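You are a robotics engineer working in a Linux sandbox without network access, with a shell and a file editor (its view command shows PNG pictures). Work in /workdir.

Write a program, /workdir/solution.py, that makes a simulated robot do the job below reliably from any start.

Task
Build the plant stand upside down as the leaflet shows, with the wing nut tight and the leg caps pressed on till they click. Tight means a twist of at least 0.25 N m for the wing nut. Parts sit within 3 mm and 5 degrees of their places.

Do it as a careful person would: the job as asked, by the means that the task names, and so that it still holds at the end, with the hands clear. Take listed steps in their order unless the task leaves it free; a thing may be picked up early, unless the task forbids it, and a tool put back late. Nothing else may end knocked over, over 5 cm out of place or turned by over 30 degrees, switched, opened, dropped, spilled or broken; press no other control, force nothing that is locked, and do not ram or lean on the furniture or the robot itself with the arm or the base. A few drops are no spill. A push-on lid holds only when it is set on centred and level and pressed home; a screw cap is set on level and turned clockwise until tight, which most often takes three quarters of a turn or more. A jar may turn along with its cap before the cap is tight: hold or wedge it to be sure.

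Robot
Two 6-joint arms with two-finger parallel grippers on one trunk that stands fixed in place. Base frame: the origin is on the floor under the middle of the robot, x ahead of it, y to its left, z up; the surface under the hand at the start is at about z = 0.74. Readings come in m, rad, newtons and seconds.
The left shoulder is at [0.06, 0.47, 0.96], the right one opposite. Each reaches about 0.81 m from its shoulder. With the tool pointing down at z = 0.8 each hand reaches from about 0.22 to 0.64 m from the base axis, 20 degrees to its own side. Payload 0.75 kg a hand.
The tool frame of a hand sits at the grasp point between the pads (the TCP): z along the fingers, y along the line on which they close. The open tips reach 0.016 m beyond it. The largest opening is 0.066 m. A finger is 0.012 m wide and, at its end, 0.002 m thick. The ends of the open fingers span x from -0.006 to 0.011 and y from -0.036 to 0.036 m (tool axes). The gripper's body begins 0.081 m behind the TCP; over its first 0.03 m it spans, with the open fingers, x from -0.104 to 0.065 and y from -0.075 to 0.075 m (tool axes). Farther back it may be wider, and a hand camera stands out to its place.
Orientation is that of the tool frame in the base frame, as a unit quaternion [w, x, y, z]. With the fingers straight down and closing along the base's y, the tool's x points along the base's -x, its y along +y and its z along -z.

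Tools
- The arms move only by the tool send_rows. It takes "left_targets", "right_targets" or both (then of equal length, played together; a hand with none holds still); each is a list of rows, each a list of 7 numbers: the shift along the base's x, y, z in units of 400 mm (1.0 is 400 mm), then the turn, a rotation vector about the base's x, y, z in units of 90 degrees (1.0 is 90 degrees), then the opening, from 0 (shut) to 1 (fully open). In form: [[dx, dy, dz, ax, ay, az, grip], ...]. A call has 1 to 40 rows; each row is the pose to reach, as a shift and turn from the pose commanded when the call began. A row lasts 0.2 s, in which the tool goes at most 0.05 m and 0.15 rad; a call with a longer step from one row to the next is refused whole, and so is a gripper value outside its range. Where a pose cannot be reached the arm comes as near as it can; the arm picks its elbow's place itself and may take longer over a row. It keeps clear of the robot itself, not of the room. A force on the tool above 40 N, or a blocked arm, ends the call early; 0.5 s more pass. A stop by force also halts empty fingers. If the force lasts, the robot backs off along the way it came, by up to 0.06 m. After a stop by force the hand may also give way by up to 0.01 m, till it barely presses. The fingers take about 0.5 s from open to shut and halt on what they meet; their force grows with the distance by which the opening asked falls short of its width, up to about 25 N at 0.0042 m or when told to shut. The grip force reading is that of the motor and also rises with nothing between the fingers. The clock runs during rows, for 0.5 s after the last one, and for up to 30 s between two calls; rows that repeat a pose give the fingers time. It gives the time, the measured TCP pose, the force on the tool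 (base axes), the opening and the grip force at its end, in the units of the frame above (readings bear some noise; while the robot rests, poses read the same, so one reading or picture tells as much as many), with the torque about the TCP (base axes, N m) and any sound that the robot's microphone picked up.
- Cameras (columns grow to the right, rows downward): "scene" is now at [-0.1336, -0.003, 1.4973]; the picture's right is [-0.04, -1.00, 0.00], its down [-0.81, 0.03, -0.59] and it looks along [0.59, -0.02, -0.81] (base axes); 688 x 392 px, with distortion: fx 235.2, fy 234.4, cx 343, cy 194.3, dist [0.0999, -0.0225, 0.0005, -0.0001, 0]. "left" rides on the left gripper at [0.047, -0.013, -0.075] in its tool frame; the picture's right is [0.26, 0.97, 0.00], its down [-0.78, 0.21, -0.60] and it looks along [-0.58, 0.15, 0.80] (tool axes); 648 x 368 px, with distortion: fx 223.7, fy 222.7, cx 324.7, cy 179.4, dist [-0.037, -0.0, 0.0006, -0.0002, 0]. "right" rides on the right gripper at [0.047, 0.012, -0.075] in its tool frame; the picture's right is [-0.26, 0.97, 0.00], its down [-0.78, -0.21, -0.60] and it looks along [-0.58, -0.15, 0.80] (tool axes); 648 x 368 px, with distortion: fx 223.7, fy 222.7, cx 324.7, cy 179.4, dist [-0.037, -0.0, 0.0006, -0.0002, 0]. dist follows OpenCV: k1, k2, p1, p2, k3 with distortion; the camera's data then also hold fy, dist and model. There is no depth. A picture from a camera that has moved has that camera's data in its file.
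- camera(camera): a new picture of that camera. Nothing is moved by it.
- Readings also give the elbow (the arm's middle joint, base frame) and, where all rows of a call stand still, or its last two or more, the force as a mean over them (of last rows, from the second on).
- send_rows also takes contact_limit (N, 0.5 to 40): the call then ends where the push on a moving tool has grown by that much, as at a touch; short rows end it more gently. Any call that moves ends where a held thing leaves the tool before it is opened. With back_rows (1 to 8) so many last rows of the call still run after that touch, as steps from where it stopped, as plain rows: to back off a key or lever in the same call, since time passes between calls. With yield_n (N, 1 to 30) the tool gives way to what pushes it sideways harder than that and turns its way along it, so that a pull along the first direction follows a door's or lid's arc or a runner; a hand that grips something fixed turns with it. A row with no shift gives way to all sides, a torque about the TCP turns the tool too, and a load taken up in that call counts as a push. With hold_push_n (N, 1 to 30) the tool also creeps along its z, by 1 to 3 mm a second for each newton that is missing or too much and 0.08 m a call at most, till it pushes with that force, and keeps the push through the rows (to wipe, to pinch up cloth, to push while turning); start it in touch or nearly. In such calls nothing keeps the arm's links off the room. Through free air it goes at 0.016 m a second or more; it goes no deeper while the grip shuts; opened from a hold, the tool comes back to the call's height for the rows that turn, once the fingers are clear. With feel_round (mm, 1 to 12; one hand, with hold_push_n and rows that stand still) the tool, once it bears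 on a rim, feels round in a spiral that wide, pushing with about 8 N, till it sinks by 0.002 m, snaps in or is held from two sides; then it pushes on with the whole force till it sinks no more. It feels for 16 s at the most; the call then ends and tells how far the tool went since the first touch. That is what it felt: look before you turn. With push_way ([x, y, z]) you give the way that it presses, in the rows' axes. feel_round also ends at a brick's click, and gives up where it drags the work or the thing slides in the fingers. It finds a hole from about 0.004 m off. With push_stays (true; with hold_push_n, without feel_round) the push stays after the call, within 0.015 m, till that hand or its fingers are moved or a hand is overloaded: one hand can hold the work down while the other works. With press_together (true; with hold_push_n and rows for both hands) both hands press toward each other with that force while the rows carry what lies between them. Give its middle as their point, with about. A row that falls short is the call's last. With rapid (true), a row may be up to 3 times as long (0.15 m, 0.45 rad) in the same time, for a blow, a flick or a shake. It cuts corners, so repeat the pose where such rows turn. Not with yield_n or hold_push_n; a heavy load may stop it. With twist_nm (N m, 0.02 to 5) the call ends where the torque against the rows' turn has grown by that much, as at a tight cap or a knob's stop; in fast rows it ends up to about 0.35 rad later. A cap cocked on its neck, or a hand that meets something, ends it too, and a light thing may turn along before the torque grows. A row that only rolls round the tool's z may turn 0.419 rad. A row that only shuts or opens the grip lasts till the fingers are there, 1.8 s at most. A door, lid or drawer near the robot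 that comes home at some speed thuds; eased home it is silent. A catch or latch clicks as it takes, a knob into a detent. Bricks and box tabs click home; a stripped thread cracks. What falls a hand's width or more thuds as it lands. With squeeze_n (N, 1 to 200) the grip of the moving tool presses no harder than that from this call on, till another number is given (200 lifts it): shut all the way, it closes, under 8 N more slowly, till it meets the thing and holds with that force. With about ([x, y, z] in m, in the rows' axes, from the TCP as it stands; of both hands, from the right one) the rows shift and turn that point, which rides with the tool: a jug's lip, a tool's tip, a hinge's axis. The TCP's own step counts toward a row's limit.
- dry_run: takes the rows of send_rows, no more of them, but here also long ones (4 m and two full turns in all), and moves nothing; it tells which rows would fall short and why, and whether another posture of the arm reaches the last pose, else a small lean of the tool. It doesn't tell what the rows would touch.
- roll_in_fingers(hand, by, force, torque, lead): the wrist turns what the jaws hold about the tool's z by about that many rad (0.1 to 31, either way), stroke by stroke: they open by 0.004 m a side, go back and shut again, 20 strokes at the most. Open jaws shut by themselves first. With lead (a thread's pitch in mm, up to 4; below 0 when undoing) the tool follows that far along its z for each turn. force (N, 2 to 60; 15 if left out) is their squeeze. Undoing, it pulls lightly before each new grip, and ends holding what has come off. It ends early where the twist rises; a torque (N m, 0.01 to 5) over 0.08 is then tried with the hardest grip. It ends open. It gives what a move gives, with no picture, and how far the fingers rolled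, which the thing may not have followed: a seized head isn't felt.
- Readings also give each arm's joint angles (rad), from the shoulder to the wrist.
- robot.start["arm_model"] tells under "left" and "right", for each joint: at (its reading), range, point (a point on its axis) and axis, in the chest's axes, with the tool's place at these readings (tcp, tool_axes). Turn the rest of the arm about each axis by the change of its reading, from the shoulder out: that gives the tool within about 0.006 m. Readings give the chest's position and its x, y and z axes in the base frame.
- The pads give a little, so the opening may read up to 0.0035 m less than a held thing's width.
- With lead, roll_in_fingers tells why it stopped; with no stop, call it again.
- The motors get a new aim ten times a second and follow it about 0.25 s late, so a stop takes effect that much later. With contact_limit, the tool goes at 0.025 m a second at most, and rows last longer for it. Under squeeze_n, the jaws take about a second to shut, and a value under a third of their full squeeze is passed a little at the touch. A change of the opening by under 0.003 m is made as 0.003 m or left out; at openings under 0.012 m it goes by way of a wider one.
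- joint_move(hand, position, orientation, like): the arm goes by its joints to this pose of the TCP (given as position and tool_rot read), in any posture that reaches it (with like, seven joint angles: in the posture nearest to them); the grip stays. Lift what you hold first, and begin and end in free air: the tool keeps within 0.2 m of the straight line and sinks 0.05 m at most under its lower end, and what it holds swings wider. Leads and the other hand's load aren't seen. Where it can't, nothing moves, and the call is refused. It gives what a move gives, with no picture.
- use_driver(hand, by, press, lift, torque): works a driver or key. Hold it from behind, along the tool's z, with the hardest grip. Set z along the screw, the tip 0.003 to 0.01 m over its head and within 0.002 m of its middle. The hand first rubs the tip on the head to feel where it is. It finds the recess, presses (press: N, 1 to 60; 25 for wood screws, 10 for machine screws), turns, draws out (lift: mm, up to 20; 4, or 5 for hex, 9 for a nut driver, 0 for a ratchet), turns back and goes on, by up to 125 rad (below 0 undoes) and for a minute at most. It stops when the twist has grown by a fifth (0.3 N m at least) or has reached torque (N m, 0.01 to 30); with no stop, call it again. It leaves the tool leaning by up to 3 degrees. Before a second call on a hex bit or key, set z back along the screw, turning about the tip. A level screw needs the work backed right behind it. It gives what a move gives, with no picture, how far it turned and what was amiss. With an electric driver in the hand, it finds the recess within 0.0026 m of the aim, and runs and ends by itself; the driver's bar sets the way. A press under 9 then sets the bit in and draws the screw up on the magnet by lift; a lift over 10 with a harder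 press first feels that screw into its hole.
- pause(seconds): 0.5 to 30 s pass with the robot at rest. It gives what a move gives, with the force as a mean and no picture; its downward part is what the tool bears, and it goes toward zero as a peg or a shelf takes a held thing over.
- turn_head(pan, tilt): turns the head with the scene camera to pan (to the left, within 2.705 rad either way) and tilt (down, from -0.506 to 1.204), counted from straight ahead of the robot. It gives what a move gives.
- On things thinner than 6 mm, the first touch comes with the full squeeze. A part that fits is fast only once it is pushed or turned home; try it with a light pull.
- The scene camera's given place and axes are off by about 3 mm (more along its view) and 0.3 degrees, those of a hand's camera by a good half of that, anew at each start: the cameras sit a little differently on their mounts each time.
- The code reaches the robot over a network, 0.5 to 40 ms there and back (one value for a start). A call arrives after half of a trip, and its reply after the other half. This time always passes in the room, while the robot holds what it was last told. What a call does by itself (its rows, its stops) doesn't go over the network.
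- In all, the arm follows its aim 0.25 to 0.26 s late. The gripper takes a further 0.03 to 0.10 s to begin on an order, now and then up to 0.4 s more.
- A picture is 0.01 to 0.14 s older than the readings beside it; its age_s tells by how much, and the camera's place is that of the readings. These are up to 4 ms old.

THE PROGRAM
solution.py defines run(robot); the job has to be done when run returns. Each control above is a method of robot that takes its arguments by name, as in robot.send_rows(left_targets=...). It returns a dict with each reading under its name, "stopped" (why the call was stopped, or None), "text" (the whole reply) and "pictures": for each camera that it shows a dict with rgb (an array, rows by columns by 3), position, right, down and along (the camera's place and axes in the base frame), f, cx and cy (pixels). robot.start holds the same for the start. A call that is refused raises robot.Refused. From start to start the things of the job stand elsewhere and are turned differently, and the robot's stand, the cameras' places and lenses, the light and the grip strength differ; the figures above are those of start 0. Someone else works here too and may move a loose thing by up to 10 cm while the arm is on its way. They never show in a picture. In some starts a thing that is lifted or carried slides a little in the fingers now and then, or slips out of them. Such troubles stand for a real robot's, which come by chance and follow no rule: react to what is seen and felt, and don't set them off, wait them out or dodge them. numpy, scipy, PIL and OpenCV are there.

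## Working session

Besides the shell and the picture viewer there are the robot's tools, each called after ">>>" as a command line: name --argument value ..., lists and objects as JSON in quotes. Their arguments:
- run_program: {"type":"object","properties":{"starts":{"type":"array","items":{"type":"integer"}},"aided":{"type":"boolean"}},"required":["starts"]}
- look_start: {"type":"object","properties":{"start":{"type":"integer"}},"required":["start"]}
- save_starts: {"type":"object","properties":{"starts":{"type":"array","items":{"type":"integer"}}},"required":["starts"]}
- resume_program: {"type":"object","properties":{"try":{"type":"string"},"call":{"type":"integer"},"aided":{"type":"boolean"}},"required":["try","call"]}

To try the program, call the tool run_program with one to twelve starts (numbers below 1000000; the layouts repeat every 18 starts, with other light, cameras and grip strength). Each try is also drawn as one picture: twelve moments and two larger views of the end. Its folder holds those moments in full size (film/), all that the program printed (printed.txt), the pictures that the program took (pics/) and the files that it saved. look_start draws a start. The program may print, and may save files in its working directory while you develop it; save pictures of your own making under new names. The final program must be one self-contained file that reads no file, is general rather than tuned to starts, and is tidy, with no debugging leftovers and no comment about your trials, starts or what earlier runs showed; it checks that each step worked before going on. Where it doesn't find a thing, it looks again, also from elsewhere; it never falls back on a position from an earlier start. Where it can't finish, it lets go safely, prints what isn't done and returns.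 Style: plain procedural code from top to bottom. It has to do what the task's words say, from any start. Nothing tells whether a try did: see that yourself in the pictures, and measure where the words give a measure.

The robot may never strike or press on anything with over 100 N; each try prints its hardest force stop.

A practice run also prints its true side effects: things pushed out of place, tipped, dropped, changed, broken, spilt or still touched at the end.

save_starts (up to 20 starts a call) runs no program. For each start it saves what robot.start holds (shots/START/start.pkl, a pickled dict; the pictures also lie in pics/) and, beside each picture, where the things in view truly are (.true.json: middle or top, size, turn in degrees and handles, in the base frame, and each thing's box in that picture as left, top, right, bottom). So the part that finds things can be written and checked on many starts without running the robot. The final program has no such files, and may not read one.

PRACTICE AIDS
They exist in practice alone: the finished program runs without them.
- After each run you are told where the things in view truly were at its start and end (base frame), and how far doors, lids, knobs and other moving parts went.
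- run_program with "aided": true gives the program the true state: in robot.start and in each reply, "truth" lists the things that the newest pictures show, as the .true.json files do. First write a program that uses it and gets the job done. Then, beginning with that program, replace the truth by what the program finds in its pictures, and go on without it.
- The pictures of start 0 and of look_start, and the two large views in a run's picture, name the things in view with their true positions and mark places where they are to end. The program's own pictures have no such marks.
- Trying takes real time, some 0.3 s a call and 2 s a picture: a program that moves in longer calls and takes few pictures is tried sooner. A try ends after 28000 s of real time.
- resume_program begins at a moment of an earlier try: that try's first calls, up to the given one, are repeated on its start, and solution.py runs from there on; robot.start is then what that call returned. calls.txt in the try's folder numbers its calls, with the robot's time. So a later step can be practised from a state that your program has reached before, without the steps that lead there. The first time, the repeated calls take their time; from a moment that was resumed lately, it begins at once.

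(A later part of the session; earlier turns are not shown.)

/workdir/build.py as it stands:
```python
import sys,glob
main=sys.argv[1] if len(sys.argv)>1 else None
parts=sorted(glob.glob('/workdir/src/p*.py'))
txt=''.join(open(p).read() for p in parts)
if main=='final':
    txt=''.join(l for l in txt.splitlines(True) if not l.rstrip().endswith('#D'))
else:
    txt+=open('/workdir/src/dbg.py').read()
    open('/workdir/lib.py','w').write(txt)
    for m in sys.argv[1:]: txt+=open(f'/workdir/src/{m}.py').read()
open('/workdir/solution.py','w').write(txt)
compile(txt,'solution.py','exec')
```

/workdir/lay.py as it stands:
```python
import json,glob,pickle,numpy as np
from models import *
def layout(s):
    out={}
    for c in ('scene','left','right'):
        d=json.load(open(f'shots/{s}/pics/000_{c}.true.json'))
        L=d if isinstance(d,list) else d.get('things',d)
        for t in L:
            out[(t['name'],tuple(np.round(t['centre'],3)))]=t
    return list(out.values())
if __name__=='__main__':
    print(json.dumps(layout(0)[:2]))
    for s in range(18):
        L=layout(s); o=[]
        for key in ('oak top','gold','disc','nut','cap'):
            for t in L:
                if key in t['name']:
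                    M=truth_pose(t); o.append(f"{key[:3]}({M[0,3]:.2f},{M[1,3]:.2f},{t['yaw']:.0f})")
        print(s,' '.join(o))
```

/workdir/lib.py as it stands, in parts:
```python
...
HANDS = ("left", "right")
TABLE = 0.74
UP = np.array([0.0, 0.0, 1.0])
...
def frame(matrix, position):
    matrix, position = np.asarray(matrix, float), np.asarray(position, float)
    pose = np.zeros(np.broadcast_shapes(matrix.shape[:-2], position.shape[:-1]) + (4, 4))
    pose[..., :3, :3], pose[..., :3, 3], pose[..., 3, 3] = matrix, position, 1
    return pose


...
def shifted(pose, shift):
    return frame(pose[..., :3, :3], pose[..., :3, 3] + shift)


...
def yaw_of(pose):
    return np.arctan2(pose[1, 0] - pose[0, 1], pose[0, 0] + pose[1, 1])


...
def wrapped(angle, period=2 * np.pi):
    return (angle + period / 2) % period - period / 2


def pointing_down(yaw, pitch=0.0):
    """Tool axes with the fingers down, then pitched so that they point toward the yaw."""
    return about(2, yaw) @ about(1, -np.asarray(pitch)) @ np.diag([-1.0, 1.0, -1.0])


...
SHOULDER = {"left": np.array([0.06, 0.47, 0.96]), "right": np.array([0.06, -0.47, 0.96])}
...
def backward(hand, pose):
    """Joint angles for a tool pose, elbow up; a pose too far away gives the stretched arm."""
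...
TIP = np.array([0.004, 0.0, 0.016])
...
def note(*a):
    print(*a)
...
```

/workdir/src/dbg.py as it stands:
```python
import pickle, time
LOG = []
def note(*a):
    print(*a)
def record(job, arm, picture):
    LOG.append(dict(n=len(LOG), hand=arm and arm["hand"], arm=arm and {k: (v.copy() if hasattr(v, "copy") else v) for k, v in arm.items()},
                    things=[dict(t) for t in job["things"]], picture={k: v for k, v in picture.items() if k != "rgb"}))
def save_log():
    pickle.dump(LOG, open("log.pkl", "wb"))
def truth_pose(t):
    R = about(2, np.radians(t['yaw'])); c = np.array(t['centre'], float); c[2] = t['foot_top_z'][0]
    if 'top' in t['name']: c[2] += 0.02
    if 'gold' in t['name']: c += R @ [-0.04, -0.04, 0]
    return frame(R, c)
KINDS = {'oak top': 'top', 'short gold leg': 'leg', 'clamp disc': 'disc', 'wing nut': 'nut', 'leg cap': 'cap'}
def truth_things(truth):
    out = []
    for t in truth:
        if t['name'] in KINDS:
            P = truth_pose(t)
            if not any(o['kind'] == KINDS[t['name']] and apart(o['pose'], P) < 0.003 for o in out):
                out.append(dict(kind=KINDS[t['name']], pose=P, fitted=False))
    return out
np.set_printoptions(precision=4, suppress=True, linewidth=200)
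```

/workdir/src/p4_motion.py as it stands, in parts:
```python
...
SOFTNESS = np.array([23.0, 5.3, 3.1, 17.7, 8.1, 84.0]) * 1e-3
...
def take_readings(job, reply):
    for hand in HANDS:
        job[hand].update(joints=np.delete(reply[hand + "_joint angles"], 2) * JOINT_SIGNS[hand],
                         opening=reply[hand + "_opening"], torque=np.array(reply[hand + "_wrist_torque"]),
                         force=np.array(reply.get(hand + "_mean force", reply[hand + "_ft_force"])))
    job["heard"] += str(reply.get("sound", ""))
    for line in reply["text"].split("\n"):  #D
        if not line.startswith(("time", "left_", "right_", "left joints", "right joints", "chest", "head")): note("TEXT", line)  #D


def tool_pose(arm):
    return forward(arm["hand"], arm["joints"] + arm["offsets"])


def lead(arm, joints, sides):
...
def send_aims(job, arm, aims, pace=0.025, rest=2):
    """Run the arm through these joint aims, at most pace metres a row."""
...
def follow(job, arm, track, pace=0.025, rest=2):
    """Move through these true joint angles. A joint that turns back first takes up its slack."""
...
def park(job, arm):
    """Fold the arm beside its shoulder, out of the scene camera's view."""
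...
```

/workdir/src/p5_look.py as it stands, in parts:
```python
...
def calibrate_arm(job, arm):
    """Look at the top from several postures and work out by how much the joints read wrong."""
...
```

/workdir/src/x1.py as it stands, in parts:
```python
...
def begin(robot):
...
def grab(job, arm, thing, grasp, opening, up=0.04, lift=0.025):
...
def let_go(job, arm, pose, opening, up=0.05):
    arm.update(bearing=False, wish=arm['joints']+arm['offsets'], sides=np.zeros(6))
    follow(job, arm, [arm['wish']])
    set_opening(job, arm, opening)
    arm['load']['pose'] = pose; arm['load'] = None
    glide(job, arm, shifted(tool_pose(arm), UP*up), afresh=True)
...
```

```bash
cd /workdir && python lay.py && sed -i 's/"right joints", "chest", "head"))/"right joints", "chest", "head", "stops so far"))/' src/p4_motion.py && python build.py x1
```

```text
[{"name": "oak top", "centre": [0.486, -0.124, 0.764], "size": [0.236, 0.236, 0.048], "yaw": 17.0, "tilt": 0, "foot_top_z": [0.74, 0.788], "box": [440, -31, 668, 117]}, {"name": "short gold leg", "centre": [0.348, 0.148, 0.8], "size": [0.096, 0.096, 0.12], "yaw": -111.0, "tilt": 0, "foot_top_z": [0.74, 0.86]}]
0 oak(0.49,-0.12,17) gol(0.32,0.20,-111) gol(0.38,-0.56,140) gol(0.46,-0.35,-90) gol(0.52,0.21,-159) dis(0.33,0.30,9) nut(0.50,0.38,-33) cap(0.29,-0.37,-114) cap(0.27,-0.26,-3) cap(0.32,-0.31,44) cap(0.63,-0.36,89)
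1 oak(0.47,-0.13,177) gol(0.34,0.12,-83) gol(0.37,-0.35,-109) gol(0.46,-0.55,-116) gol(0.53,0.10,-42) dis(0.53,0.29,69) nut(0.38,0.22,81) cap(0.38,-0.49,-80) cap(0.54,-0.32,-76) cap(0.34,-0.55,-172) cap(0.55,-0.41,-96)
2 oak(0.53,-0.04,-87) gol(0.41,0.18,-40) gol(0.56,-0.38,-84) gol(0.45,-0.19,-86) gol(0.64,0.21,30) dis(0.47,0.40,-49) nut(0.64,0.45,118) cap(0.53,-0.55,26) cap(0.41,-0.39,-124) cap(0.38,-0.24,-146) cap(0.59,-0.20,165)
3 oak(0.48,-0.06,-9) gol(0.42,0.24,-162) gol(0.45,-0.36,91) gol(0.66,-0.39,96) gol(0.49,0.27,-74) dis(0.36,0.33,-5) nut(0.72,0.33,-14) cap(0.55,-0.47,-105) cap(0.57,-0.24,-141) cap(0.39,-0.45,80) cap(0.44,-0.40,-156)
4 oak(0.47,-0.12,-176) gol(0.48,0.07,69) gol(0.39,-0.48,-146) gol(0.43,-0.40,9) gol(0.55,0.11,-51) dis(0.45,0.30,112) nut(0.60,0.28,-119) cap(0.56,-0.36,-160) cap(0.31,-0.21,-95) cap(0.55,-0.47,-144) cap(0.32,-0.06,-174)
5 oak(0.41,0.07,-90) gol(0.30,0.30,-87) gol(0.29,-0.19,-16) gol(0.53,-0.19,92) gol(0.57,0.27,113) dis(0.36,0.56,-106) nut(0.25,0.46,-98) cap(0.56,-0.33,116) cap(0.37,-0.30,82) cap(0.33,-0.26,-170) cap(0.32,-0.39,27)
6 oak(0.39,0.01,-90) gol(0.23,0.28,-73) gol(0.43,-0.29,-94) gol(0.35,-0.25,86) gol(0.41,0.22,-6) dis(0.25,0.49,127) nut(0.40,0.37,44) cap(0.27,-0.37,103) cap(0.22,0.02,-28) cap(0.46,-0.19,78) cap(0.40,-0.43,-77)
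7 oak(0.45,0.05,-35) gol(0.36,0.37,-180) gol(0.49,-0.25,112) gol(0.59,-0.32,-133) gol(0.59,0.40,48) dis(0.37,0.46,174) nut(0.49,0.25,-7) cap(0.53,-0.16,40) cap(0.63,-0.17,24) cap(0.29,-0.49,-129)
8 oak(0.40,0.03,-86) gol(0.36,0.20,33) gol(0.38,-0.17,-101) gol(0.63,-0.25,123) gol(0.52,0.31,-126) dis(0.38,0.47,-121) nut(0.51,0.38,-30) cap(0.30,-0.18,169) cap(0.33,-0.32,-158) cap(0.42,-0.35,67) cap(0.30,-0.46,-63)
9 oak(0.45,-0.10,-94) gol(0.34,0.19,-148) gol(0.32,-0.27,-144) gol(0.57,-0.35,164) gol(0.48,0.08,11) dis(0.34,0.39,-99) nut(0.52,0.23,117) cap(0.40,-0.43,133) cap(0.46,-0.51,82) cap(0.42,-0.37,-78) cap(0.28,-0.48,-58)
10 oak(0.47,-0.06,77) gol(0.35,0.24,-91) gol(0.41,-0.36,20) gol(0.67,-0.39,-111) gol(0.68,0.30,-127) dis(0.52,0.37,-136) nut(0.55,0.26,-111) cap(0.56,-0.28,70) cap(0.50,-0.48,176) cap(0.62,-0.25,94) cap(0.37,-0.44,-63)
11 oak(0.48,-0.01,-91) gol(0.41,0.22,156) gol(0.34,-0.25,-24) gol(0.41,-0.55,121) gol(0.54,0.30,-171) dis(0.42,0.44,-140) nut(0.63,0.34,-31) cap(0.61,-0.43,177) cap(0.64,-0.24,8) cap(0.40,-0.43,-63) cap(0.30,-0.40,114)
12 oak(0.54,0.08,-100) gol(0.36,0.45,-109) gol(0.46,-0.20,125) gol(0.72,-0.19,171) gol(0.57,0.33,-76) dis(0.46,0.57,-85) nut(0.62,0.43,71) cap(0.48,-0.37,114) cap(0.45,-0.42,95) cap(0.51,-0.25,-79) cap(0.51,-0.29,-74)
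13 oak(0.42,0.03,-99) gol(0.31,0.21,3) gol(0.34,-0.16,-148) gol(0.48,-0.31,1) gol(0.47,0.26,2) dis(0.43,0.45,172) nut(0.66,0.33,149) cap(0.42,-0.28,84) cap(0.44,-0.36,120) cap(0.34,-0.38,-123) cap(0.28,-0.44,7)
14 oak(0.50,-0.09,-2) gol(0.31,0.18,-110) gol(0.40,-0.45,106) gol(0.52,-0.34,-20) gol(0.57,0.28,-171) dis(0.33,0.39,58) nut(0.33,0.25,72) cap(0.55,-0.43,-140) cap(0.32,-0.19,-52) cap(0.46,-0.46,22) cap(0.46,-0.36,64)
15 oak(0.46,0.03,-85) gol(0.43,0.31,146) gol(0.50,-0.22,147) gol(0.65,-0.25,98) gol(0.61,0.27,167) dis(0.46,0.50,120) nut(0.63,0.35,-12) cap(0.45,-0.39,121) cap(0.33,-0.13,-9) cap(0.56,-0.43,70) cap(0.55,-0.13,-3)
16 oak(0.38,0.03,-87) gol(0.55,0.41,-86) gol(0.60,-0.36,86) gol(0.51,-0.24,1) gol(0.40,0.31,-76) dis(0.40,0.44,14) nut(0.30,0.29,48) cap(0.36,-0.47,-112) cap(0.46,-0.35,-23) cap(0.27,-0.20,168) cap(0.60,-0.41,-5)
17 oak(0.41,-0.12,-79) gol(0.38,0.05,27) gol(0.53,-0.53,-3) gol(0.44,-0.54,147) gol(0.61,0.11,122) dis(0.43,0.31,-135) nut(0.66,0.24,-9) cap(0.26,-0.49,14) cap(0.38,-0.34,153) cap(0.41,-0.40,-52) cap(0.59,-0.24,-17)
```

View /workdir/start0/pics/000_scene.png

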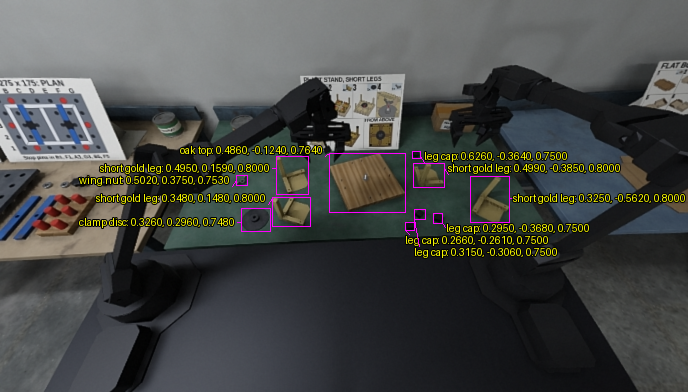

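>>> run_program --starts '[6,8]' --aided true

```text
start 6: the program ran to its end; ended at 301 s after 202 calls; force stops 0; side effects: none; picture: runs/012_start6/film.png
truly, at the start (base frame, m): oak top middle [0.39, 0.008, 0.764], turned -90.0 degrees; short gold leg middle [0.28, 0.255, 0.8], turned -73.0 degrees; short gold leg middle [0.468, -0.33, 0.8], turned -94.0 degrees; short gold leg middle [0.31, -0.211, 0.8], turned 86.0 degrees; short gold leg middle [0.451, 0.251, 0.8], turned -6.0 degrees; clamp disc middle [0.246, 0.493, 0.748], turned 127.0 degrees; leg cap middle [0.267, -0.369, 0.75], turned 103.0 degrees; leg cap middle [0.218, 0.023, 0.75], turned -28.0 degrees; leg cap middle [0.457, -0.192, 0.75], turned 78.0 degrees; leg cap middle [0.403, -0.431, 0.75], turned -77.0 degrees; wing nut middle [0.395, 0.372, 0.753], turned 44.0 degrees; leaflet middle [0.691, -0.081, 0.873], turned -92.0 degrees
truly, at the end (base frame, m): oak top middle [0.39, 0.008, 0.764], turned -90.0 degrees; short gold leg middle [0.333, 0.065, 0.82], turned -90.0 degrees; short gold leg middle [0.463, -0.056, 0.832], turned 90.0 degrees; short gold leg middle [0.333, -0.049, 0.82], turned 0.0 degrees; short gold leg middle [0.448, 0.065, 0.82], turned 179.0 degrees; clamp disc middle [0.246, 0.493, 0.748], turned 127.0 degrees; leg cap middle [0.267, -0.369, 0.75], turned 103.0 degrees; leg cap middle [0.218, 0.023, 0.75], turned -28.0 degrees; leg cap middle [0.457, -0.192, 0.75], turned 78.0 degrees; leg cap middle [0.403, -0.431, 0.75], turned -77.0 degrees; wing nut middle [0.395, 0.372, 0.753], turned 44.0 degrees
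.6   9.8]
LEG right 1 (1, 0)
  look leg 202 0.89 [-4.3  1.5  1.  -0.7  4.2 -2.1]
  look leg 208 0.82 [ 0.5  0.2  0.6 -0.9 -9.4 -1.5]
  at grasp [ 0.2  0.  -1.4  2.5 -0.2  0.2]
  shut 0.0157 [-0.3  0.6 -0.3  0.5 -2.5 -1.8]
  held 155 0.93 [-0.5  0.9  0.2 11.5 -6.9  5. ]
  lifted [ 0.1 -0.3  1.6 -3.2 -5.1 -0.6] [  0.38  -0.35 -10.35]
  held 148 0.89 [-0.3 -0.3 -1.2 -8.1 -8.  -4. ]
  held 153 0.89 [-0.2 -0.3  0.8 -2.9 18.5  0.8]
 servo 0.022 64 0.69 err [  0.8   1.2   8.2 -24.3  24.6   2.2] lag [-1.9 -3.   6.8 -2.  -6.  -1.4]
  held 157 0.89 [-0.1 -0.1  0.4 -6.1  3.7 -0.8]
 servo 0.022 69 0.76 err [ 0.7  1.5  0.5 -0.5  0.5 -0.5] lag [-2.7 -3.2  6.5 -1.7 -3.1  1.2]
  held 154 0.9 [ 0.1 -0.  -0.7  5.8 -4.9  1.9]
 servo 0.022 69 0.75 err [ 0.3  0.6  0.2  6.1 -7.1  2.9] lag [-5.  -3.3  8.4  1.1 -3.3 -1.5]
  held 151 0.88 [-0.   0.   0.2  0.3  1.  -0.5]
 servo 0.022 70 0.77 err [-1.1 -2.7 -0.1  1.2  1.7 -2.1] lag [ -1.8  -3.3   8.3  -0.3 -11.   -2.2]
  held 158 0.9 [-0.1 -0.1  0.4 -5.9  3.6 -1.5]
 servo 0.022 66 0.73 err [ 1.3  1.7  0.7  9.5 -4.3  0.5] lag [-0.5 -3.3  6.4 -1.  -3.1  3.2]
  held 150 0.87 [ 0.  -0.  -0.2  3.6 -1.3  1.1]
 servo 0.015 67 0.74 err [ 1.1 -0.5  7.6 -0.4 -5.2  0.4] lag [-1.6 -1.3  5.4  5.4 -4.7 -1.2]
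  held 145 0.85 [-0.   0.  -0.   2.7 -0.6 -0.5]
 servo 0.015 69 0.77 err [-0.6 -0.4 -0.8 -4.3 -1.3 -1.3] lag [ -0.9  -7.2  12.4   3.8 -11.8  -1.7]
  held 149 0.87 [-0.   0.   0.  -1.4  0.7 -0.6]
 servo 0.015 71 0.79 err [-1.5 -0.2 -0.6 -1.   4.9 -1.6] lag [ -2.7  -7.2  12.1   1.3 -12.4  -1.2]
  held 147 0.85 [ 0.   0.  -0.2  2.1 -0.1  0.8]
 servo 0.015 67 0.75 err [ 0.9 -0.   0.1  3.2 -0.4  0.3] lag [ -1.9  -8.2  12.7   3.6 -11.6  -2.8]
  held 146 0.84 [-0.1 -0.   0.2 -4.   1.5 -1.5]
 servo 0.015 67 0.74 err [ 0.7  1.1  0.3  1.  -0.1  0.4] lag [-2.  -7.9 12.4  3.4 -6.9 -2.6]
 push 1 moved [-0.7  0.6 -2.6] F [ 0.3  0.8 -3.9] op 0.0157
 push 2 moved [-0.6  0.7 -5.2] F [ 0.4  1.2 -4. ] op 0.0157
 push 3 moved [-0.7  0.6 -8.6] F [ 0.6  1.3 -4.5] op 0.0157
  held 145 0.86 [-0.   0.1 -0.3  6.6 -0.9  0.8]
   rel 73 0.84 [-0.6 -0.3  5.4  3.6  1.5  2. ]
 push 4 moved [ -0.6   0.7 -10.7] F [ 0.4  1.4 -4.3] op 0.0157
 push 5 moved [ -0.4   1.  -11.3] F [0.6 1.8 4.1] op 0.0158
 push 6 moved [ -0.1   1.9 -11.2] F [0.2 1.2 9.1] op 0.0158
  held 142 0.79 [ -0.9  -2.4  -0.3 -25.1   9.2  -2.6]
   rel 71 0.82 [ -0.4  -0.4   1.6 -13.4   8.1  -1.1]
 push 7 moved [  0.1   2.2 -11.2] F [-0.3 -0.4 14.5] op 0.0158
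  look leg 214 0.83 [-0.3 -1.   1.6 -4.3  5.6  2.3]

start 8: the program crashed; ended at 222 s after 131 calls; force stops 0; side effects: stand leg3 is still touched; picture: runs/012_start8/film.png
truly, at the start (base frame, m): oak top middle [0.4, 0.032, 0.764], turned -86.0 degrees; short gold leg middle [0.37, 0.254, 0.8], turned 33.0 degrees; short gold leg middle [0.414, -0.216, 0.8], turned -101.0 degrees; short gold leg middle [0.572, -0.235, 0.8], turned 123.0 degrees; short gold leg middle [0.528, 0.258, 0.8], turned -126.0 degrees; clamp disc middle [0.377, 0.47, 0.748], turned -121.0 degrees; leg cap middle [0.301, -0.179, 0.75], turned 169.0 degrees; leg cap middle [0.328, -0.321, 0.75], turned -158.0 degrees; leg cap middle [0.423, -0.348, 0.75], turned 67.0 degrees; leg cap middle [0.302, -0.46, 0.75], turned -63.0 degrees; wing nut middle [0.509, 0.378, 0.753], turned -30.0 degrees; leaflet middle [0.758, 0.002, 0.873], turned -93.0 degrees
truly, at the end (base frame, m): oak top middle [0.4, 0.032, 0.764], turned -86.0 degrees; short gold leg middle [0.339, 0.084, 0.82], turned -86.0 degrees; short gold leg middle [0.414, -0.216, 0.8], turned -101.0 degrees; short gold leg middle [0.551, -0.246, 0.824], turned 137.0 degrees; short gold leg middle [0.454, 0.093, 0.82], turned -176.0 degrees; clamp disc middle [0.377, 0.47, 0.748], turned -121.0 degrees; leg cap middle [0.301, -0.179, 0.75], turned 169.0 degrees; leg cap middle [0.328, -0.321, 0.75], turned -158.0 degrees; leg cap middle [0.423, -0.348, 0.75], turned 67.0 degrees; leg cap middle [0.302, -0.46, 0.75], turned -63.0 degrees; wing nut middle [0.509, 0.378, 0.753], turned -30.0 degrees; leaflet middle [0.758, 0.002, 0.873], turned -93.0 degrees; felt pad carton middle [0.83, -0.48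, 0.78], turned -96.0 degrees
0.1 -0.6 -0.2]
 servo 0.015 141 0.92 err [ 0.8  1.   0.1  2.  -2.2  4.7] lag [ 2.  -2.9  3.5  0.6 -1.3  1.7]
  held 166 0.91 [ 0.  -0.  -0.2 -1.6 -0.5  0.3]
 servo 0.015 144 0.92 err [ 0.2  0.2 -0.1 -1.5  1.7  2.6] lag [ 1.7 -2.9  4.4  0.3 -1.2  4.3]
 push 1 moved [-0.5 -0.5 -2.4] F [ 0.2 -0.4 -4.3] op 0.0158
 push 2 moved [-0.2 -0.4 -4.3] F [ 1.2  1.  -1.3] op 0.0158
 push 3 moved [ 0.2 -0.9 -8.1] F [ 1.6 -0.5 -3.9] op 0.0158
  held 165 0.9 [-0.1  0.   0.1  0.8  1.2  0.4]
   rel 137 0.91 [ 1.  -0.2  7.  -2.1  4.6 -1.9]
 push 4 moved [ -0.1  -0.6 -11.2] F [ 1.4 -0.3 -3.7] op 0.0158
 push 5 moved [  0.5   0.  -13.9] F [ 1.6 -0.6 -2.3] op 0.0158
 push 6 moved [  0.4   0.2 -14.7] F [0.  1.3 9.1] op 0.0158
  held 157 0.86 [ 0.7 -0.2  0.  -1.7 -6.3 -0.4]
   rel 140 0.92 [ 0.9 -0.2  0.6 -2.8 -6.7 -3. ]
 push 7 moved [  0.1   0.6 -15.2] F [-1.4  3.6 14.8] op 0.0158
  look leg 199 0.89 [ 1.   0.2  1.1  3.5 -4.4 -1.1]
LEG right 2 (1, -0.3)
  look leg 208 0.96 [-1.3 -0.3  0.1  2.8 -0.6  5.7]
  at grasp [ 3.6  0.3 -4.5 -5.1 10.6  0.4]
  shut 0.0158 [ 3.6  0.5 -6.1 -6.   8.2  1.1]
  held 122 0.98 [-0.7  0.1  1.   2.8  6.7 -2.7]
  lifted [ -5.1  -1.3  13.1   4.5 -21.8  -1.6] [  4.54   1.41 -11.3 ]
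  held 121 0.98 [-0.3 -0.3  0.2 -1.9  2.8 -0.6]
TEXT stopped in row 11 (right hand): the arm was blocked; the commanded pose is now the measured one
Traceback (most recent call last):
  File "solution.py", line 964, in run
    for leg,k in zip(legs,ks): do_leg(job, arm, leg, k)
                               ~~~~~~^^^^^^^^^^^^^^^^^^
  File "solution.py", line 949, in do_leg
    travel(job, arm, shifted(top['pose'] @ leg_seat(k), UP*0.03) @ inverse(arm['hold']))
    ~~~~~~^^^^^^^^^^^^^^^^^^^^^^^^^^^^^^^^^^^^^^^^^^^^^^^^^^^^^^^^^^^^^^^^^^^^^^^^^^^^^^
  File "solution.py", line 722, in travel
    follow(job, arm, kept[1:] + [track[-1]], 0.025 if arm["load"] else 0.04)
    ~~~~~~^^^^^^^^^^^^^^^^^^^^^^^^^^^^^^^^^^^^^^^^^^^^^^^^^^^^^^^^^^^^^^^^^^
  File "solution.py", line 583, in follow
    send_aims(job, arm, aims, pace, rest)
    ~~~~~~~~~^^^^^^^^^^^^^^^^^^^^^^^^^^^^
  File "solution.py", line 571, in send_aims
    raise Setback(str(reply["stopped"]))
<run_path>.Setback: stopped in row 11 (right hand): the arm was blocked; the commanded pose is now the measured one
```

```bash
cd /workdir && cat runs/012_start6/printed.txt | cut -c1-150 | head -220
```

```text
mount True
mount True
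LEG left 3 (1, 0)
  look leg 200 0.89 [ 3.2 -1.2  0.5  2.   8.9 -7.4]
  look leg 188 0.84 [-0.   0.4  0.7  1.8  1.2 -1.2]
  at grasp [ 0.5 -0.1 -0.1 -5.9 -3.  -0.7]
  shut 0.0157 [ 0.3  0.6  0.4 -8.1 -3.2  0.7]
  held 142 0.87 [-0.7 -0.4  2.9 18.2 32.2  3.3]
  lifted [0.3 0.3 0.5 1.7 1.  1.1] [  0.14   0.04 -10.04]
  held 148 0.89 [ -0.9  -0.6  -0.8 -10.2   3.5   3.3]
  held 141 0.85 [-0.  -0.2 -0.5 -3.5 -8.1 -2.1]
 servo 0.022 118 0.81 err [-0.   1.   8.2 -3.4 -7.1 -3.9] lag [ 1.6 -0.6  2.7  0.4 -2.4  1.4]
  held 139 0.84 [-0.1  0.5 -0.2  3.2  2.1  0.5]
 servo 0.022 135 0.86 err [ 1.3  0.  -6.5 -3.7 -6.2  3.8] lag [  1.9 -16.2  10.2   0.3  -3.9   3.5]
  held 145 0.89 [-0.6  0.   0.9  5.7 10.5  2.4]
 servo 0.022 133 0.87 err [ 0.2 -1.2 -6.7 -2.9  7.7 -0.6] lag [  3.2 -23.   -4.8  -3.3   8.7   1.5]
  held 139 0.84 [-0.   0.3 -1.3 -5.  -7.5  0.8]
 servo 0.022 136 0.88 err [ 1.8 -2.1 -5.2 -8.5 -8.   2. ] lag [  2.5 -28.6  -6.6  -2.2   3.2   2. ]
  held 137 0.84 [ 0.   0.  -0.2 -1.1 -0.5 -0.4]
 servo 0.022 128 0.86 err [  1.5   0.5  -0.8   0.1 -10.3   1.9] lag [  0.4 -33.7   0.3   4.4  -2.6   4. ]
  held 146 0.88 [-0.1 -0.1  0.2  1.6  0.1  0.2]
 servo 0.015 132 0.87 err [-3.   0.7  6.4  6.1  2.9 -3.6] lag [  0.5 -33.2  -0.6   0.5   7.2  -1. ]
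  held 141 0.86 [ 0.   0.  -0.  -0.7  0.6  0.1]
 servo 0.015 130 0.85 err [  1.5  -1.4   0.2 -10.2  -1.7   9.2] lag [  2.2 -24.6 -15.1  -4.8   9.5   9.3]
  held 140 0.85 [-0.1  0.   0.1  1.1  0.6  0.3]
 servo 0.015 138 0.9 err [ 0.9 -1.8  0.8 -3.7 -5.7 -7.4] lag [ -1.2 -24.9 -15.5  -0.2   3.6   0.1]
  held 141 0.86 [-0.  -0.  -0.  -0.4  0.8 -0.7]
 servo 0.015 126 0.83 err [0.  2.3 4.3 4.5 0.1 1.1] lag [  1.5 -24.3  -0.8   1.9  -7.3   3.5]
  held 139 0.84 [-0.  -0.  -0.  -0.3 -0.5  0.1]
 servo 0.015 137 0.88 err [-1.2  0.8 -0.8  2.3  2.8  1.9] lag [  0.9 -19.5 -13.8   1.8   7.9   4.2]
 push 1 moved [ 0.7 -0.1 -3.7] F [ 5.9 -6.  -4.8] op 0.0158
 push 2 moved [ 0.6  0.  -4.8] F [-2.1  0.3 -7.1] op 0.0157
 push 3 moved [ 0.5  0.1 -8.5] F [ 5.5 -5.5 -5.2] op 0.0157
  held 140 0.86 [0.4 0.1 0.8 6.  1.8 2.4]
   rel 145 0.92 [-0.8 -0.7  8.4  4.7  8.4 -0.2]
 push 4 moved [  0.5   0.1 -10. ] F [ 3.8 -4.4 -4.9] op 0.0157
 push 5 moved [  0.5  -0.4 -10. ] F [ 0.7 -2.1 -5.1] op 0.0157
 push 6 moved [  1.3  -1.1 -10.6] F [ 1.4 -2.6 -4.5] op 0.0157
  held 140 0.83 [  1.4  -1.1  -0.6 -14.7 -15.2  -4.5]
   rel 140 0.91 [-0.4 -0.2  5.7 -4.8 -3.3 -8.6]
 push 7 moved [  1.   -0.8 -12.5] F [ 4.6 -4.4  5. ] op 0.0157
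  look leg 210 0.95 [-0.5  0.5  0.7  1.8  0.8 -9. ]
LEG left 0 (1, 0)
  look leg 220 0.93 [ 1.6  2.   1.3 -6.8 -3.  -9.1]
  look leg 208 0.9 [-0.6  0.1  0.6 -4.  -0.5  0.3]
  at grasp [-0.6  0.7  0.   4.1  0.6 -1.5]
  shut 0.0157 [-0.   0.5  0.   3.2 -1.3 -4.4]
  held 165 0.94 [  0.7  -0.2  -0.2  -3.  -13.9   2.9]
  lifted [-0.3  0.4 -0.1  0.   0.   0. ] [  0.12  -0.17 -10.41]
  held 163 0.93 [-0.7 -0.4 -0.  -1.   7.2  1.9]
  held 156 0.91 [-0.3 -0.3  0.1 -1.   5.   0.1]
 servo 0.022 132 0.89 err [-2.2  0.3  6.  -2.2  2.5 -0.5] lag [-1.9 -2.7  2.   0.3 -1.9 -1.8]
  held 154 0.89 [-0.  -0.1  0.  -4.7 -1.8 -0.2]
 servo 0.022 137 0.93 err [ 0.3 -0.2  2.1 -4.   1.3 -0.7] lag [-0.7 -1.3  4.  -0.5 -5.6 -3.9]
  held 160 0.91 [-0.   0.  -0.1 -1.6 -1.  -0.5]
 servo 0.015 133 0.9 err [ 0.1 -0.2  8.6 -5.8 -2.  -1.4] lag [-0.7 -1.3  4.  -0.5 -5.6 -3.9]
  held 152 0.89 [-0.1 -0.1  0.4  3.7  3.6  0.5]
 servo 0.015 132 0.91 err [ 0.  -0.3  1.1  4.4  5.7  2. ] lag [-1.6  0.3 -1.8  1.2 -0.8 -3.2]
 push 1 moved [-0.4 -1.  -2.2] F [ 0.3 -0.3 -4.3] op 0.0157
 push 2 moved [-0.1 -1.4 -6.1] F [ 0.9 -0.7 -4.4] op 0.0157
 push 3 moved [-0.1 -0.9 -9.7] F [ 1.  -0.3 -4.4] op 0.0157
  held 158 0.92 [ 0.   0.1 -0.3  2.5  0.   0.4]
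   rel 140 0.97 [ 0.2 -0.3  5.9  6.8  9.7  1.7]
 push 4 moved [  0.1  -1.2 -11. ] F [ 0.3 -0.3 -4.1] op 0.0157
 push 5 moved [ -0.2  -0.7 -14.3] F [ 1.2  0.  -0.7] op 0.0157
 push 6 moved [  1.   -0.3 -14.6] F [ 0.5  1.4 10.5] op 0.0157
  held 163 0.95 [ 0.7 -0.8 -0.1 -7.3 -6.9  1. ]
   rel 139 0.96 [ 0.7 -0.1  1.1  1.7  0.3  2.9]
 push 7 moved [  0.8  -0.  -14.4] F [ 0.   3.  14.2] op 0.0157
  look leg 197 0.88 [ 1.2 -0.2  2.  -8.2 -0.9  2.3]
LEG right 2 (1, 0)
  look leg 207 0.84 [  3.6  -4.5  -1.2  -3.7 -36.1  -0.3]
  look leg 237 0.92 [  1.1   0.1  -0.1  -2.4 -14.6   6.3]
  at grasp [ 0.2  0.1  0.6  5.4  2.2 -5.8]
  shut 0.0157 [ 1.6  1.3  1.4  6.7  6.  -9.2]
  held 152 0.92 [ -1.   -1.8   1.  -11.7  -4.7   4. ]
  lifted [0.1 0.2 1.  1.4 0.4 0.7] [ -0.14  -0.08 -10.02]
  held 136 0.82 [  0.    0.2  -0.9  -2.7 -13.1  -2.3]
  held 146 0.88 [ 0.2 -0.1  0.2  8.6  9.   8.7]
 servo 0.022 80 0.73 err [ -2.4   1.9  15.  -47.   -4.4   5. ] lag [-0.6  3.6 -7.1  3.7  3.5 -0.5]
  held 147 0.88 [  0.1   0.3  -1.1  -1.7 -13.   -3.7]
 servo 0.022 90 0.78 err [  0.8   2.3 -10.   40.3  -6.    0.1] lag [-2.  -6.6  6.5  3.  -1.5  1.9]
  held 156 0.93 [ 0.9 -1.1  1.2 -7.2  3.4  2.9]
 servo 0.022 87 0.76 err [ 1.   0.2 -7.1  6.7  6.2  5. ] lag [  0.2 -29.1  21.7  -4.7  -6.6   4.5]
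  held 158 0.94 [ 0.  -0.6  0.  -6.  -0.6  1.3]
 servo 0.022 87 0.76 err [-0.8  0.  -6.8  2.7 13.4  1.1] lag [ -1.6 -35.1  13.7  -1.3   2.2   3.4]
  held 157 0.93 [-0.1 -0.6  0.  -4.8  1.5 -1.3]
 servo 0.022 89 0.8 err [-1.9  0.3 -7.   3.1 14.8 -1.9] lag [ -1.6 -40.3   6.7   2.9   7.4   1.6]
  held 156 0.92 [ -0.7  -1.1  -0.  -10.8   5.1   0.5]
 servo 0.015 76 0.73 err [ -1.6  -0.1  10.8 -16.   13.9  -2.4] lag [ -0.7 -47.4  24.8   1.7 -11.9  -1.4]
  held 156 0.9 [  0.4   0.1  -1.2  -5.2 -12.5  -1.1]
 servo 0.015 84 0.77 err [ -0.7   2.2  -4.2   6.3 -12.4  -2.3] lag [ -1.5 -30.7  -9.7  -0.4   6.8  -0.5]
  held 153 0.88 [-0.3 -0.5 -0.  -4.3  1.5 -0.4]
 servo 0.015 82 0.77 err [ -0.5  -0.4   0.6  -7.8 -12.3   2.3] lag [  0.8 -33.   -4.   -2.5   0.9   2.8]
  held 154 0.89 [-0.1 -0.1  0.  -0.6  0.4  0.1]
 servo 0.015 82 0.75 err [  0.2  -0.7  -0.  -13.5  -7.9  -5.4] lag [ -3.  -33.   -4.6   0.5   3.9  -4.5]
  held 155 0.89 [ 0.  -0.  -0.1 -0.9 -0.2 -0. ]
 servo 0.015 84 0.77 err [  0.5   0.3   1.9 -24.4 -12.8  -3.1] lag [ -3.3 -31.   -9.2  -0.9   5.   -7.8]
 push 1 moved [ 1.2 -0.7  7.4] F [11.6 10.2 -7.5] op 0.0157
 push 2 moved [ 0.1 -1.7 -0.6] F [15.9 13.6 -6.6] op 0.0157
 push 3 moved [ 1.1 -2.  -1. ] F [16.  14.2 -4. ] op 0.0157
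  held 155 0.89 [-0.3 -0.   0.1 -0.1  1.9 -1.2]
   rel 90 0.78 [  0.3  -3.5  13.2 -14.5 -25.4   3.5]
 push 4 moved [ 1.4 -1.8 -1.7] F [16.1 13.6 -3.3] op 0.0157
 push 5 moved [ 1.3 -1.8 -2.1] F [14.4 12.  -3.7] op 0.0157
 push 6 moved [ 0.9 -2.2 -1.8] F [11.1  9.4 -5.5] op 0.0157
  held 155 0.9 [-0.5  1.7 -0.5 13.2  1.7  1.8]
   rel 86 0.75 [  0.8  -3.4  12.9 -13.  -33.    6.7]
 push 7 moved [ 1.4 -1.8 -1. ] F [11.7  9.7 -4.2] op 0.0157
  look leg 154 0.73 [  0.3  -7.2  11.5  71.5 -20.6   9.8]
LEG right 1 (1, 0)
  look leg 202 0.89 [-4.3  1.5  1.  -0.7  4.2 -2.1]
  look leg 208 0.82 [ 0.5  0.2  0.6 -0.9 -9.4 -1.5]
  at grasp [ 0.2  0.  -1.4  2.5 -0.2  0.2]
  shut 0.0157 [-0.3  0.6 -0.3  0.5 -2.5 -1.8]
  held 155 0.93 [-0.5  0.9  0.2 11.5 -6.9  5. ]
  lifted [ 0.1 -0.3  1.6 -3.2 -5.1 -0.6] [  0.38  -0.35 -10.35]
  held 148 0.89 [-0.3 -0.3 -1.2 -8.1 -8.  -4. ]
  held 153 0.89 [-0.2 -0.3  0.8 -2.9 18.5  0.8]
 servo 0.022 64 0.69 err [  0.8   1.2   8.2 -24.3  24.6   2.2] lag [-1.9 -3.   6.8 -2.  -6.  -1.4]
  held 157 0.89 [-0.1 -0.1  0.4 -6.1  3.7 -0.8]
 servo 0.022 69 0.76 err [ 0.7  1.5  0.5 -0.5  0.5 -0.5] lag [-2.7 -3.2  6.5 -1.7 -3.1  1.2]
  held 154 0.9 [ 0.1 -0.  -0.7  5.8 -4.9  1.9]
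 servo 0.022 69 0.75 err [ 0.3  0.6  0.2  6.1 -7.1  2.9] lag [-5.  -3.3  8.4  1.1 -3.3 -1.5]
  held 151 0.88 [-0.   0.   0.2  0.3  1.  -0.5]
 servo 0.022 70 0.77 err [-1.1 -2.7 -0.1  1.2  1.7 -2.1] lag [ -1.8  -3.3   8.3  -0.3 -11.   -2.2]
  held 158 0.9 [-0.1 -0.1  0.4 -5.9  3.6 -1.5]
 servo 0.022 66 0.73 err [ 1.3  1.7  0.7  9.5 -4.3  0.5] lag [-0.5 -3.3  6.4 -1.  -3.1  3.2]
  held 150 0.87 [ 0.  -0.  -0.2  3.6 -1.3  1.1]
 servo 0.015 67 0.74 err [ 1.1 -0.5  7.6 -0.4 -5.2  0.4] lag [-1.6 -1.3  5.4  5.4 -4.7 -1.2]
  held 145 0.85 [-0.   0.  -0.   2.7 -0.6 -0.5]
 servo 0.015 69 0.77 err [-0.6 -0.4 -0.8 -4.3 -1.3 -1.3] lag [ -0.9  -7.2  12.4   3.8 -11.8  -1.7]
  held 149 0.87 [-0.   0.   0.  -1.4  0.7 -0.6]
 servo 0.015 71 0.79 err [-1.5 -0.2 -0.6 -1.   4.9 -1.6] lag [ -2.7  -7.2  12.1   1.3 -12.4  -1.2]
  held 147 0.85 [ 0.   0.  -0.2  2.1 -0.1  0.8]
 servo 0.015 67 0.75 err [ 0.9 -0.   0.1  3.2 -0.4  0.3] lag [ -1.9  -8.2  12.7   3.6 -11.6  -2.8]
  held 146 0.84 [-0.1 -0.   0.2 -4.   1.5 -1.5]
 servo 0.015 67 0.74 err [ 0.7  1.1  0.3  1.  -0.1  0.4] lag [-2.  -7.9 12.4  3.4 -6.9 -2.6]
 push 1 moved [-0.7  0.6 -2.6] F [ 0.3  0.8 -3.9] op 0.0157
 push 2 moved [-0.6  0.7 -5.2] F [ 0.4  1.2 -4. ] op 0.0157
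 push 3 moved [-0.7  0.6 -8.6] F [ 0.6  1.3 -4.5] op 0.0157
  held 145 0.86 [-0.   0.1 -0.3  6.6 -0.9  0.8]
   rel 73 0.84 [-0.6 -0.3  5.4  3.6  1.5  2. ]
 push 4 moved [ -0.6   0.7 -10.7] F [ 0.4  1.4 -4.3] op 0.0157
 push 5 moved [ -0.4   1.  -11.3] F [0.6 1.8 4.1] op 0.0158
 push 6 moved [ -0.1   1.9 -11.2] F [0.2 1.2 9.1] op 0.0158
  held 142 0.79 [ -0.9  -2.4  -0.3 -25.1   9.2  -2.6]
   rel 71 0.82 [ -0.4  -0.4   1.6 -13.4   8.1  -1.1]
 push 7 moved [  0.1   2.2 -11.2] F [-0.3 -0.4 14.5] op 0.0158
  look leg 214 0.83 [-0.3 -1.   1.6 -4.3  5.6  2.3]
```

View /workdir/runs/012_start6/film.png

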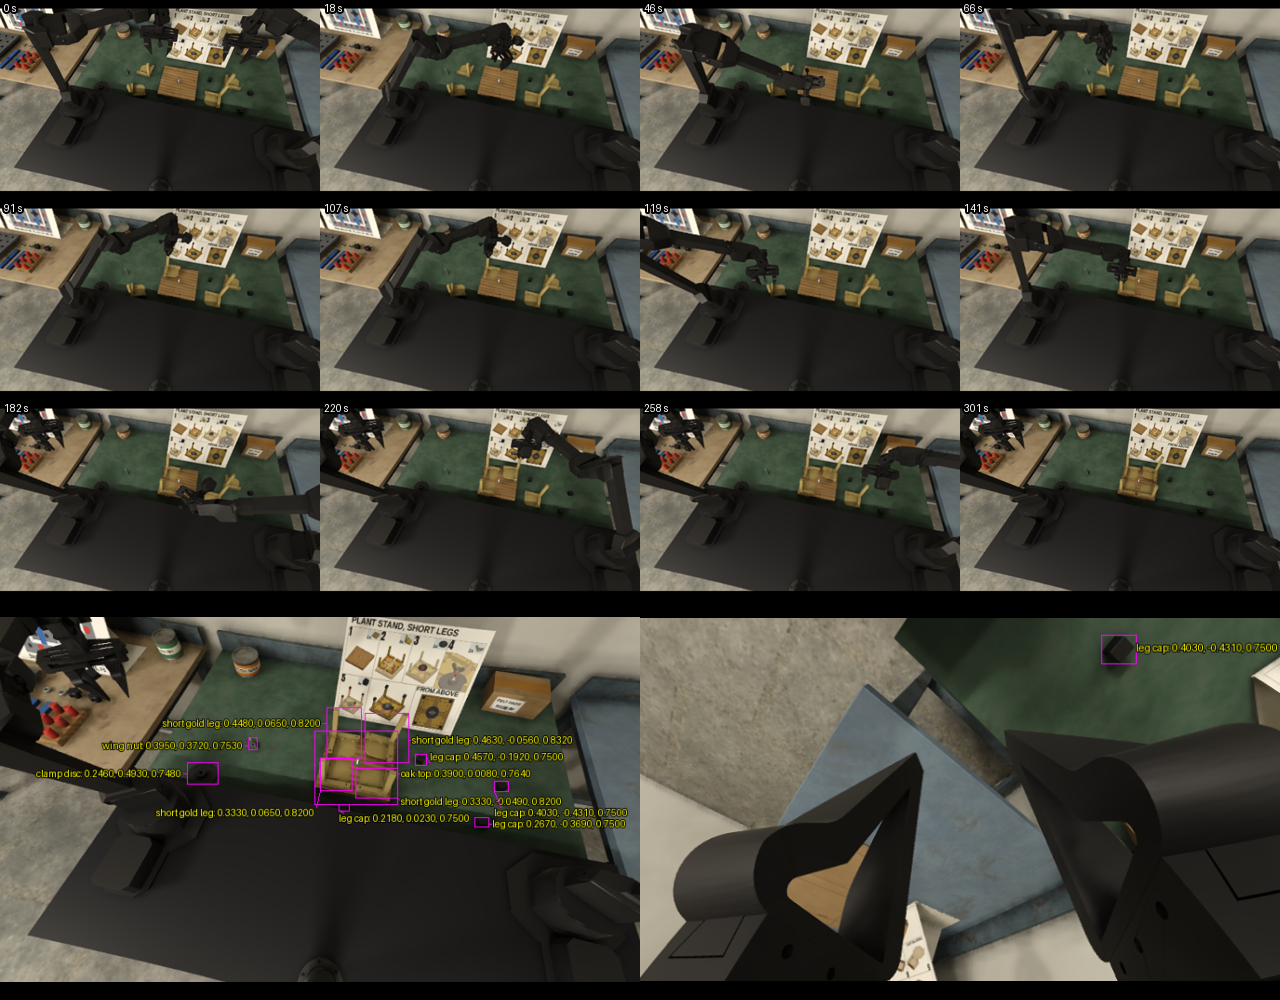

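```bash
cd /workdir && cat > src/x4.py <<'EOF'
def shoulder_torque(arm, joints):
    return -(lead(arm, joints, np.zeros(6)) / SOFTNESS)
def run(robot):
    job = begin(robot)
    for hand in HANDS: park(job, job[hand])
    for hand, pitch, rs in (('left', 0.0, (0.40,0.46,0.50,0.52,0.54,0.555,0.57,0.585)), ('right', 0.55, (0.50,0.54,0.57,0.59,0.61,0.63,0.65))):
        arm = job[hand]
        try:
            calibrate_arm(job, arm)
            leg = min([t for t in job['things'] if t['kind']=='leg'], key=lambda t: np.linalg.norm(t['pose'][:3,3]-SHOULDER[hand]))
            head = np.arctan2(*(leg['pose'][:3,3]-SHOULDER[hand])[1::-1])
            k = round(wrapped(head - yaw_of(leg['pose']))/(np.pi/2))
            R = pointing_down(k*np.pi/2, pitch); g = frame(R, np.array([0,0,0.098]) - R @ TIP)
            grab(job, arm, leg, g, 0.04, lift=0.05)
            z = tool_pose(arm)[2,3]+0.01
            for r in rs:
                goal = frame(pointing_down(0, pitch), (0.06+r, SHOULDER[hand][1], z))
                follow(job, arm, [backward(hand, goal)], 0.02)
                base = arm['aim'].copy(); q0 = arm['joints'].copy(); out=[]
                for d in np.arange(0.04, 0.13, 0.008):
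                    a = base.copy(); a[1] -= d
                    send_aims(job, arm, [a], rest=3)
                    out.append((int(1000*(arm['joints'][1]-a[1])), int(1000*(q0[1]-arm['joints'][1]))))
                    if q0[1]-arm['joints'][1] > 0.03 or arm['joints'][1]-a[1] > 0.115: break
                note(hand, r, 'tq', shoulder_torque(arm, q0+arm['offsets']).round(2)[1:3], 'model', int(-1000*lead(arm, q0+arm['offsets'], -np.ones(6))[1]), 'down lead', int(1000*(q0[1]-base[1])), out, arm['force'].round(1))
                arm.update(wish=arm['joints']+arm['offsets']); arm['sides'][1] = -1
        except Setback as e:
            note('setback', e)
        follow(job, arm, [backward(hand, shifted(tool_pose(arm), -UP*((tool_pose(arm)@arm['hold'])[2,3]-TABLE)))])
        let_go(job, arm, tool_pose(arm)@arm['hold'], 0.05)
        park(job, arm)
EOF
python build.py x1 x4
```

```text
(no output)
```

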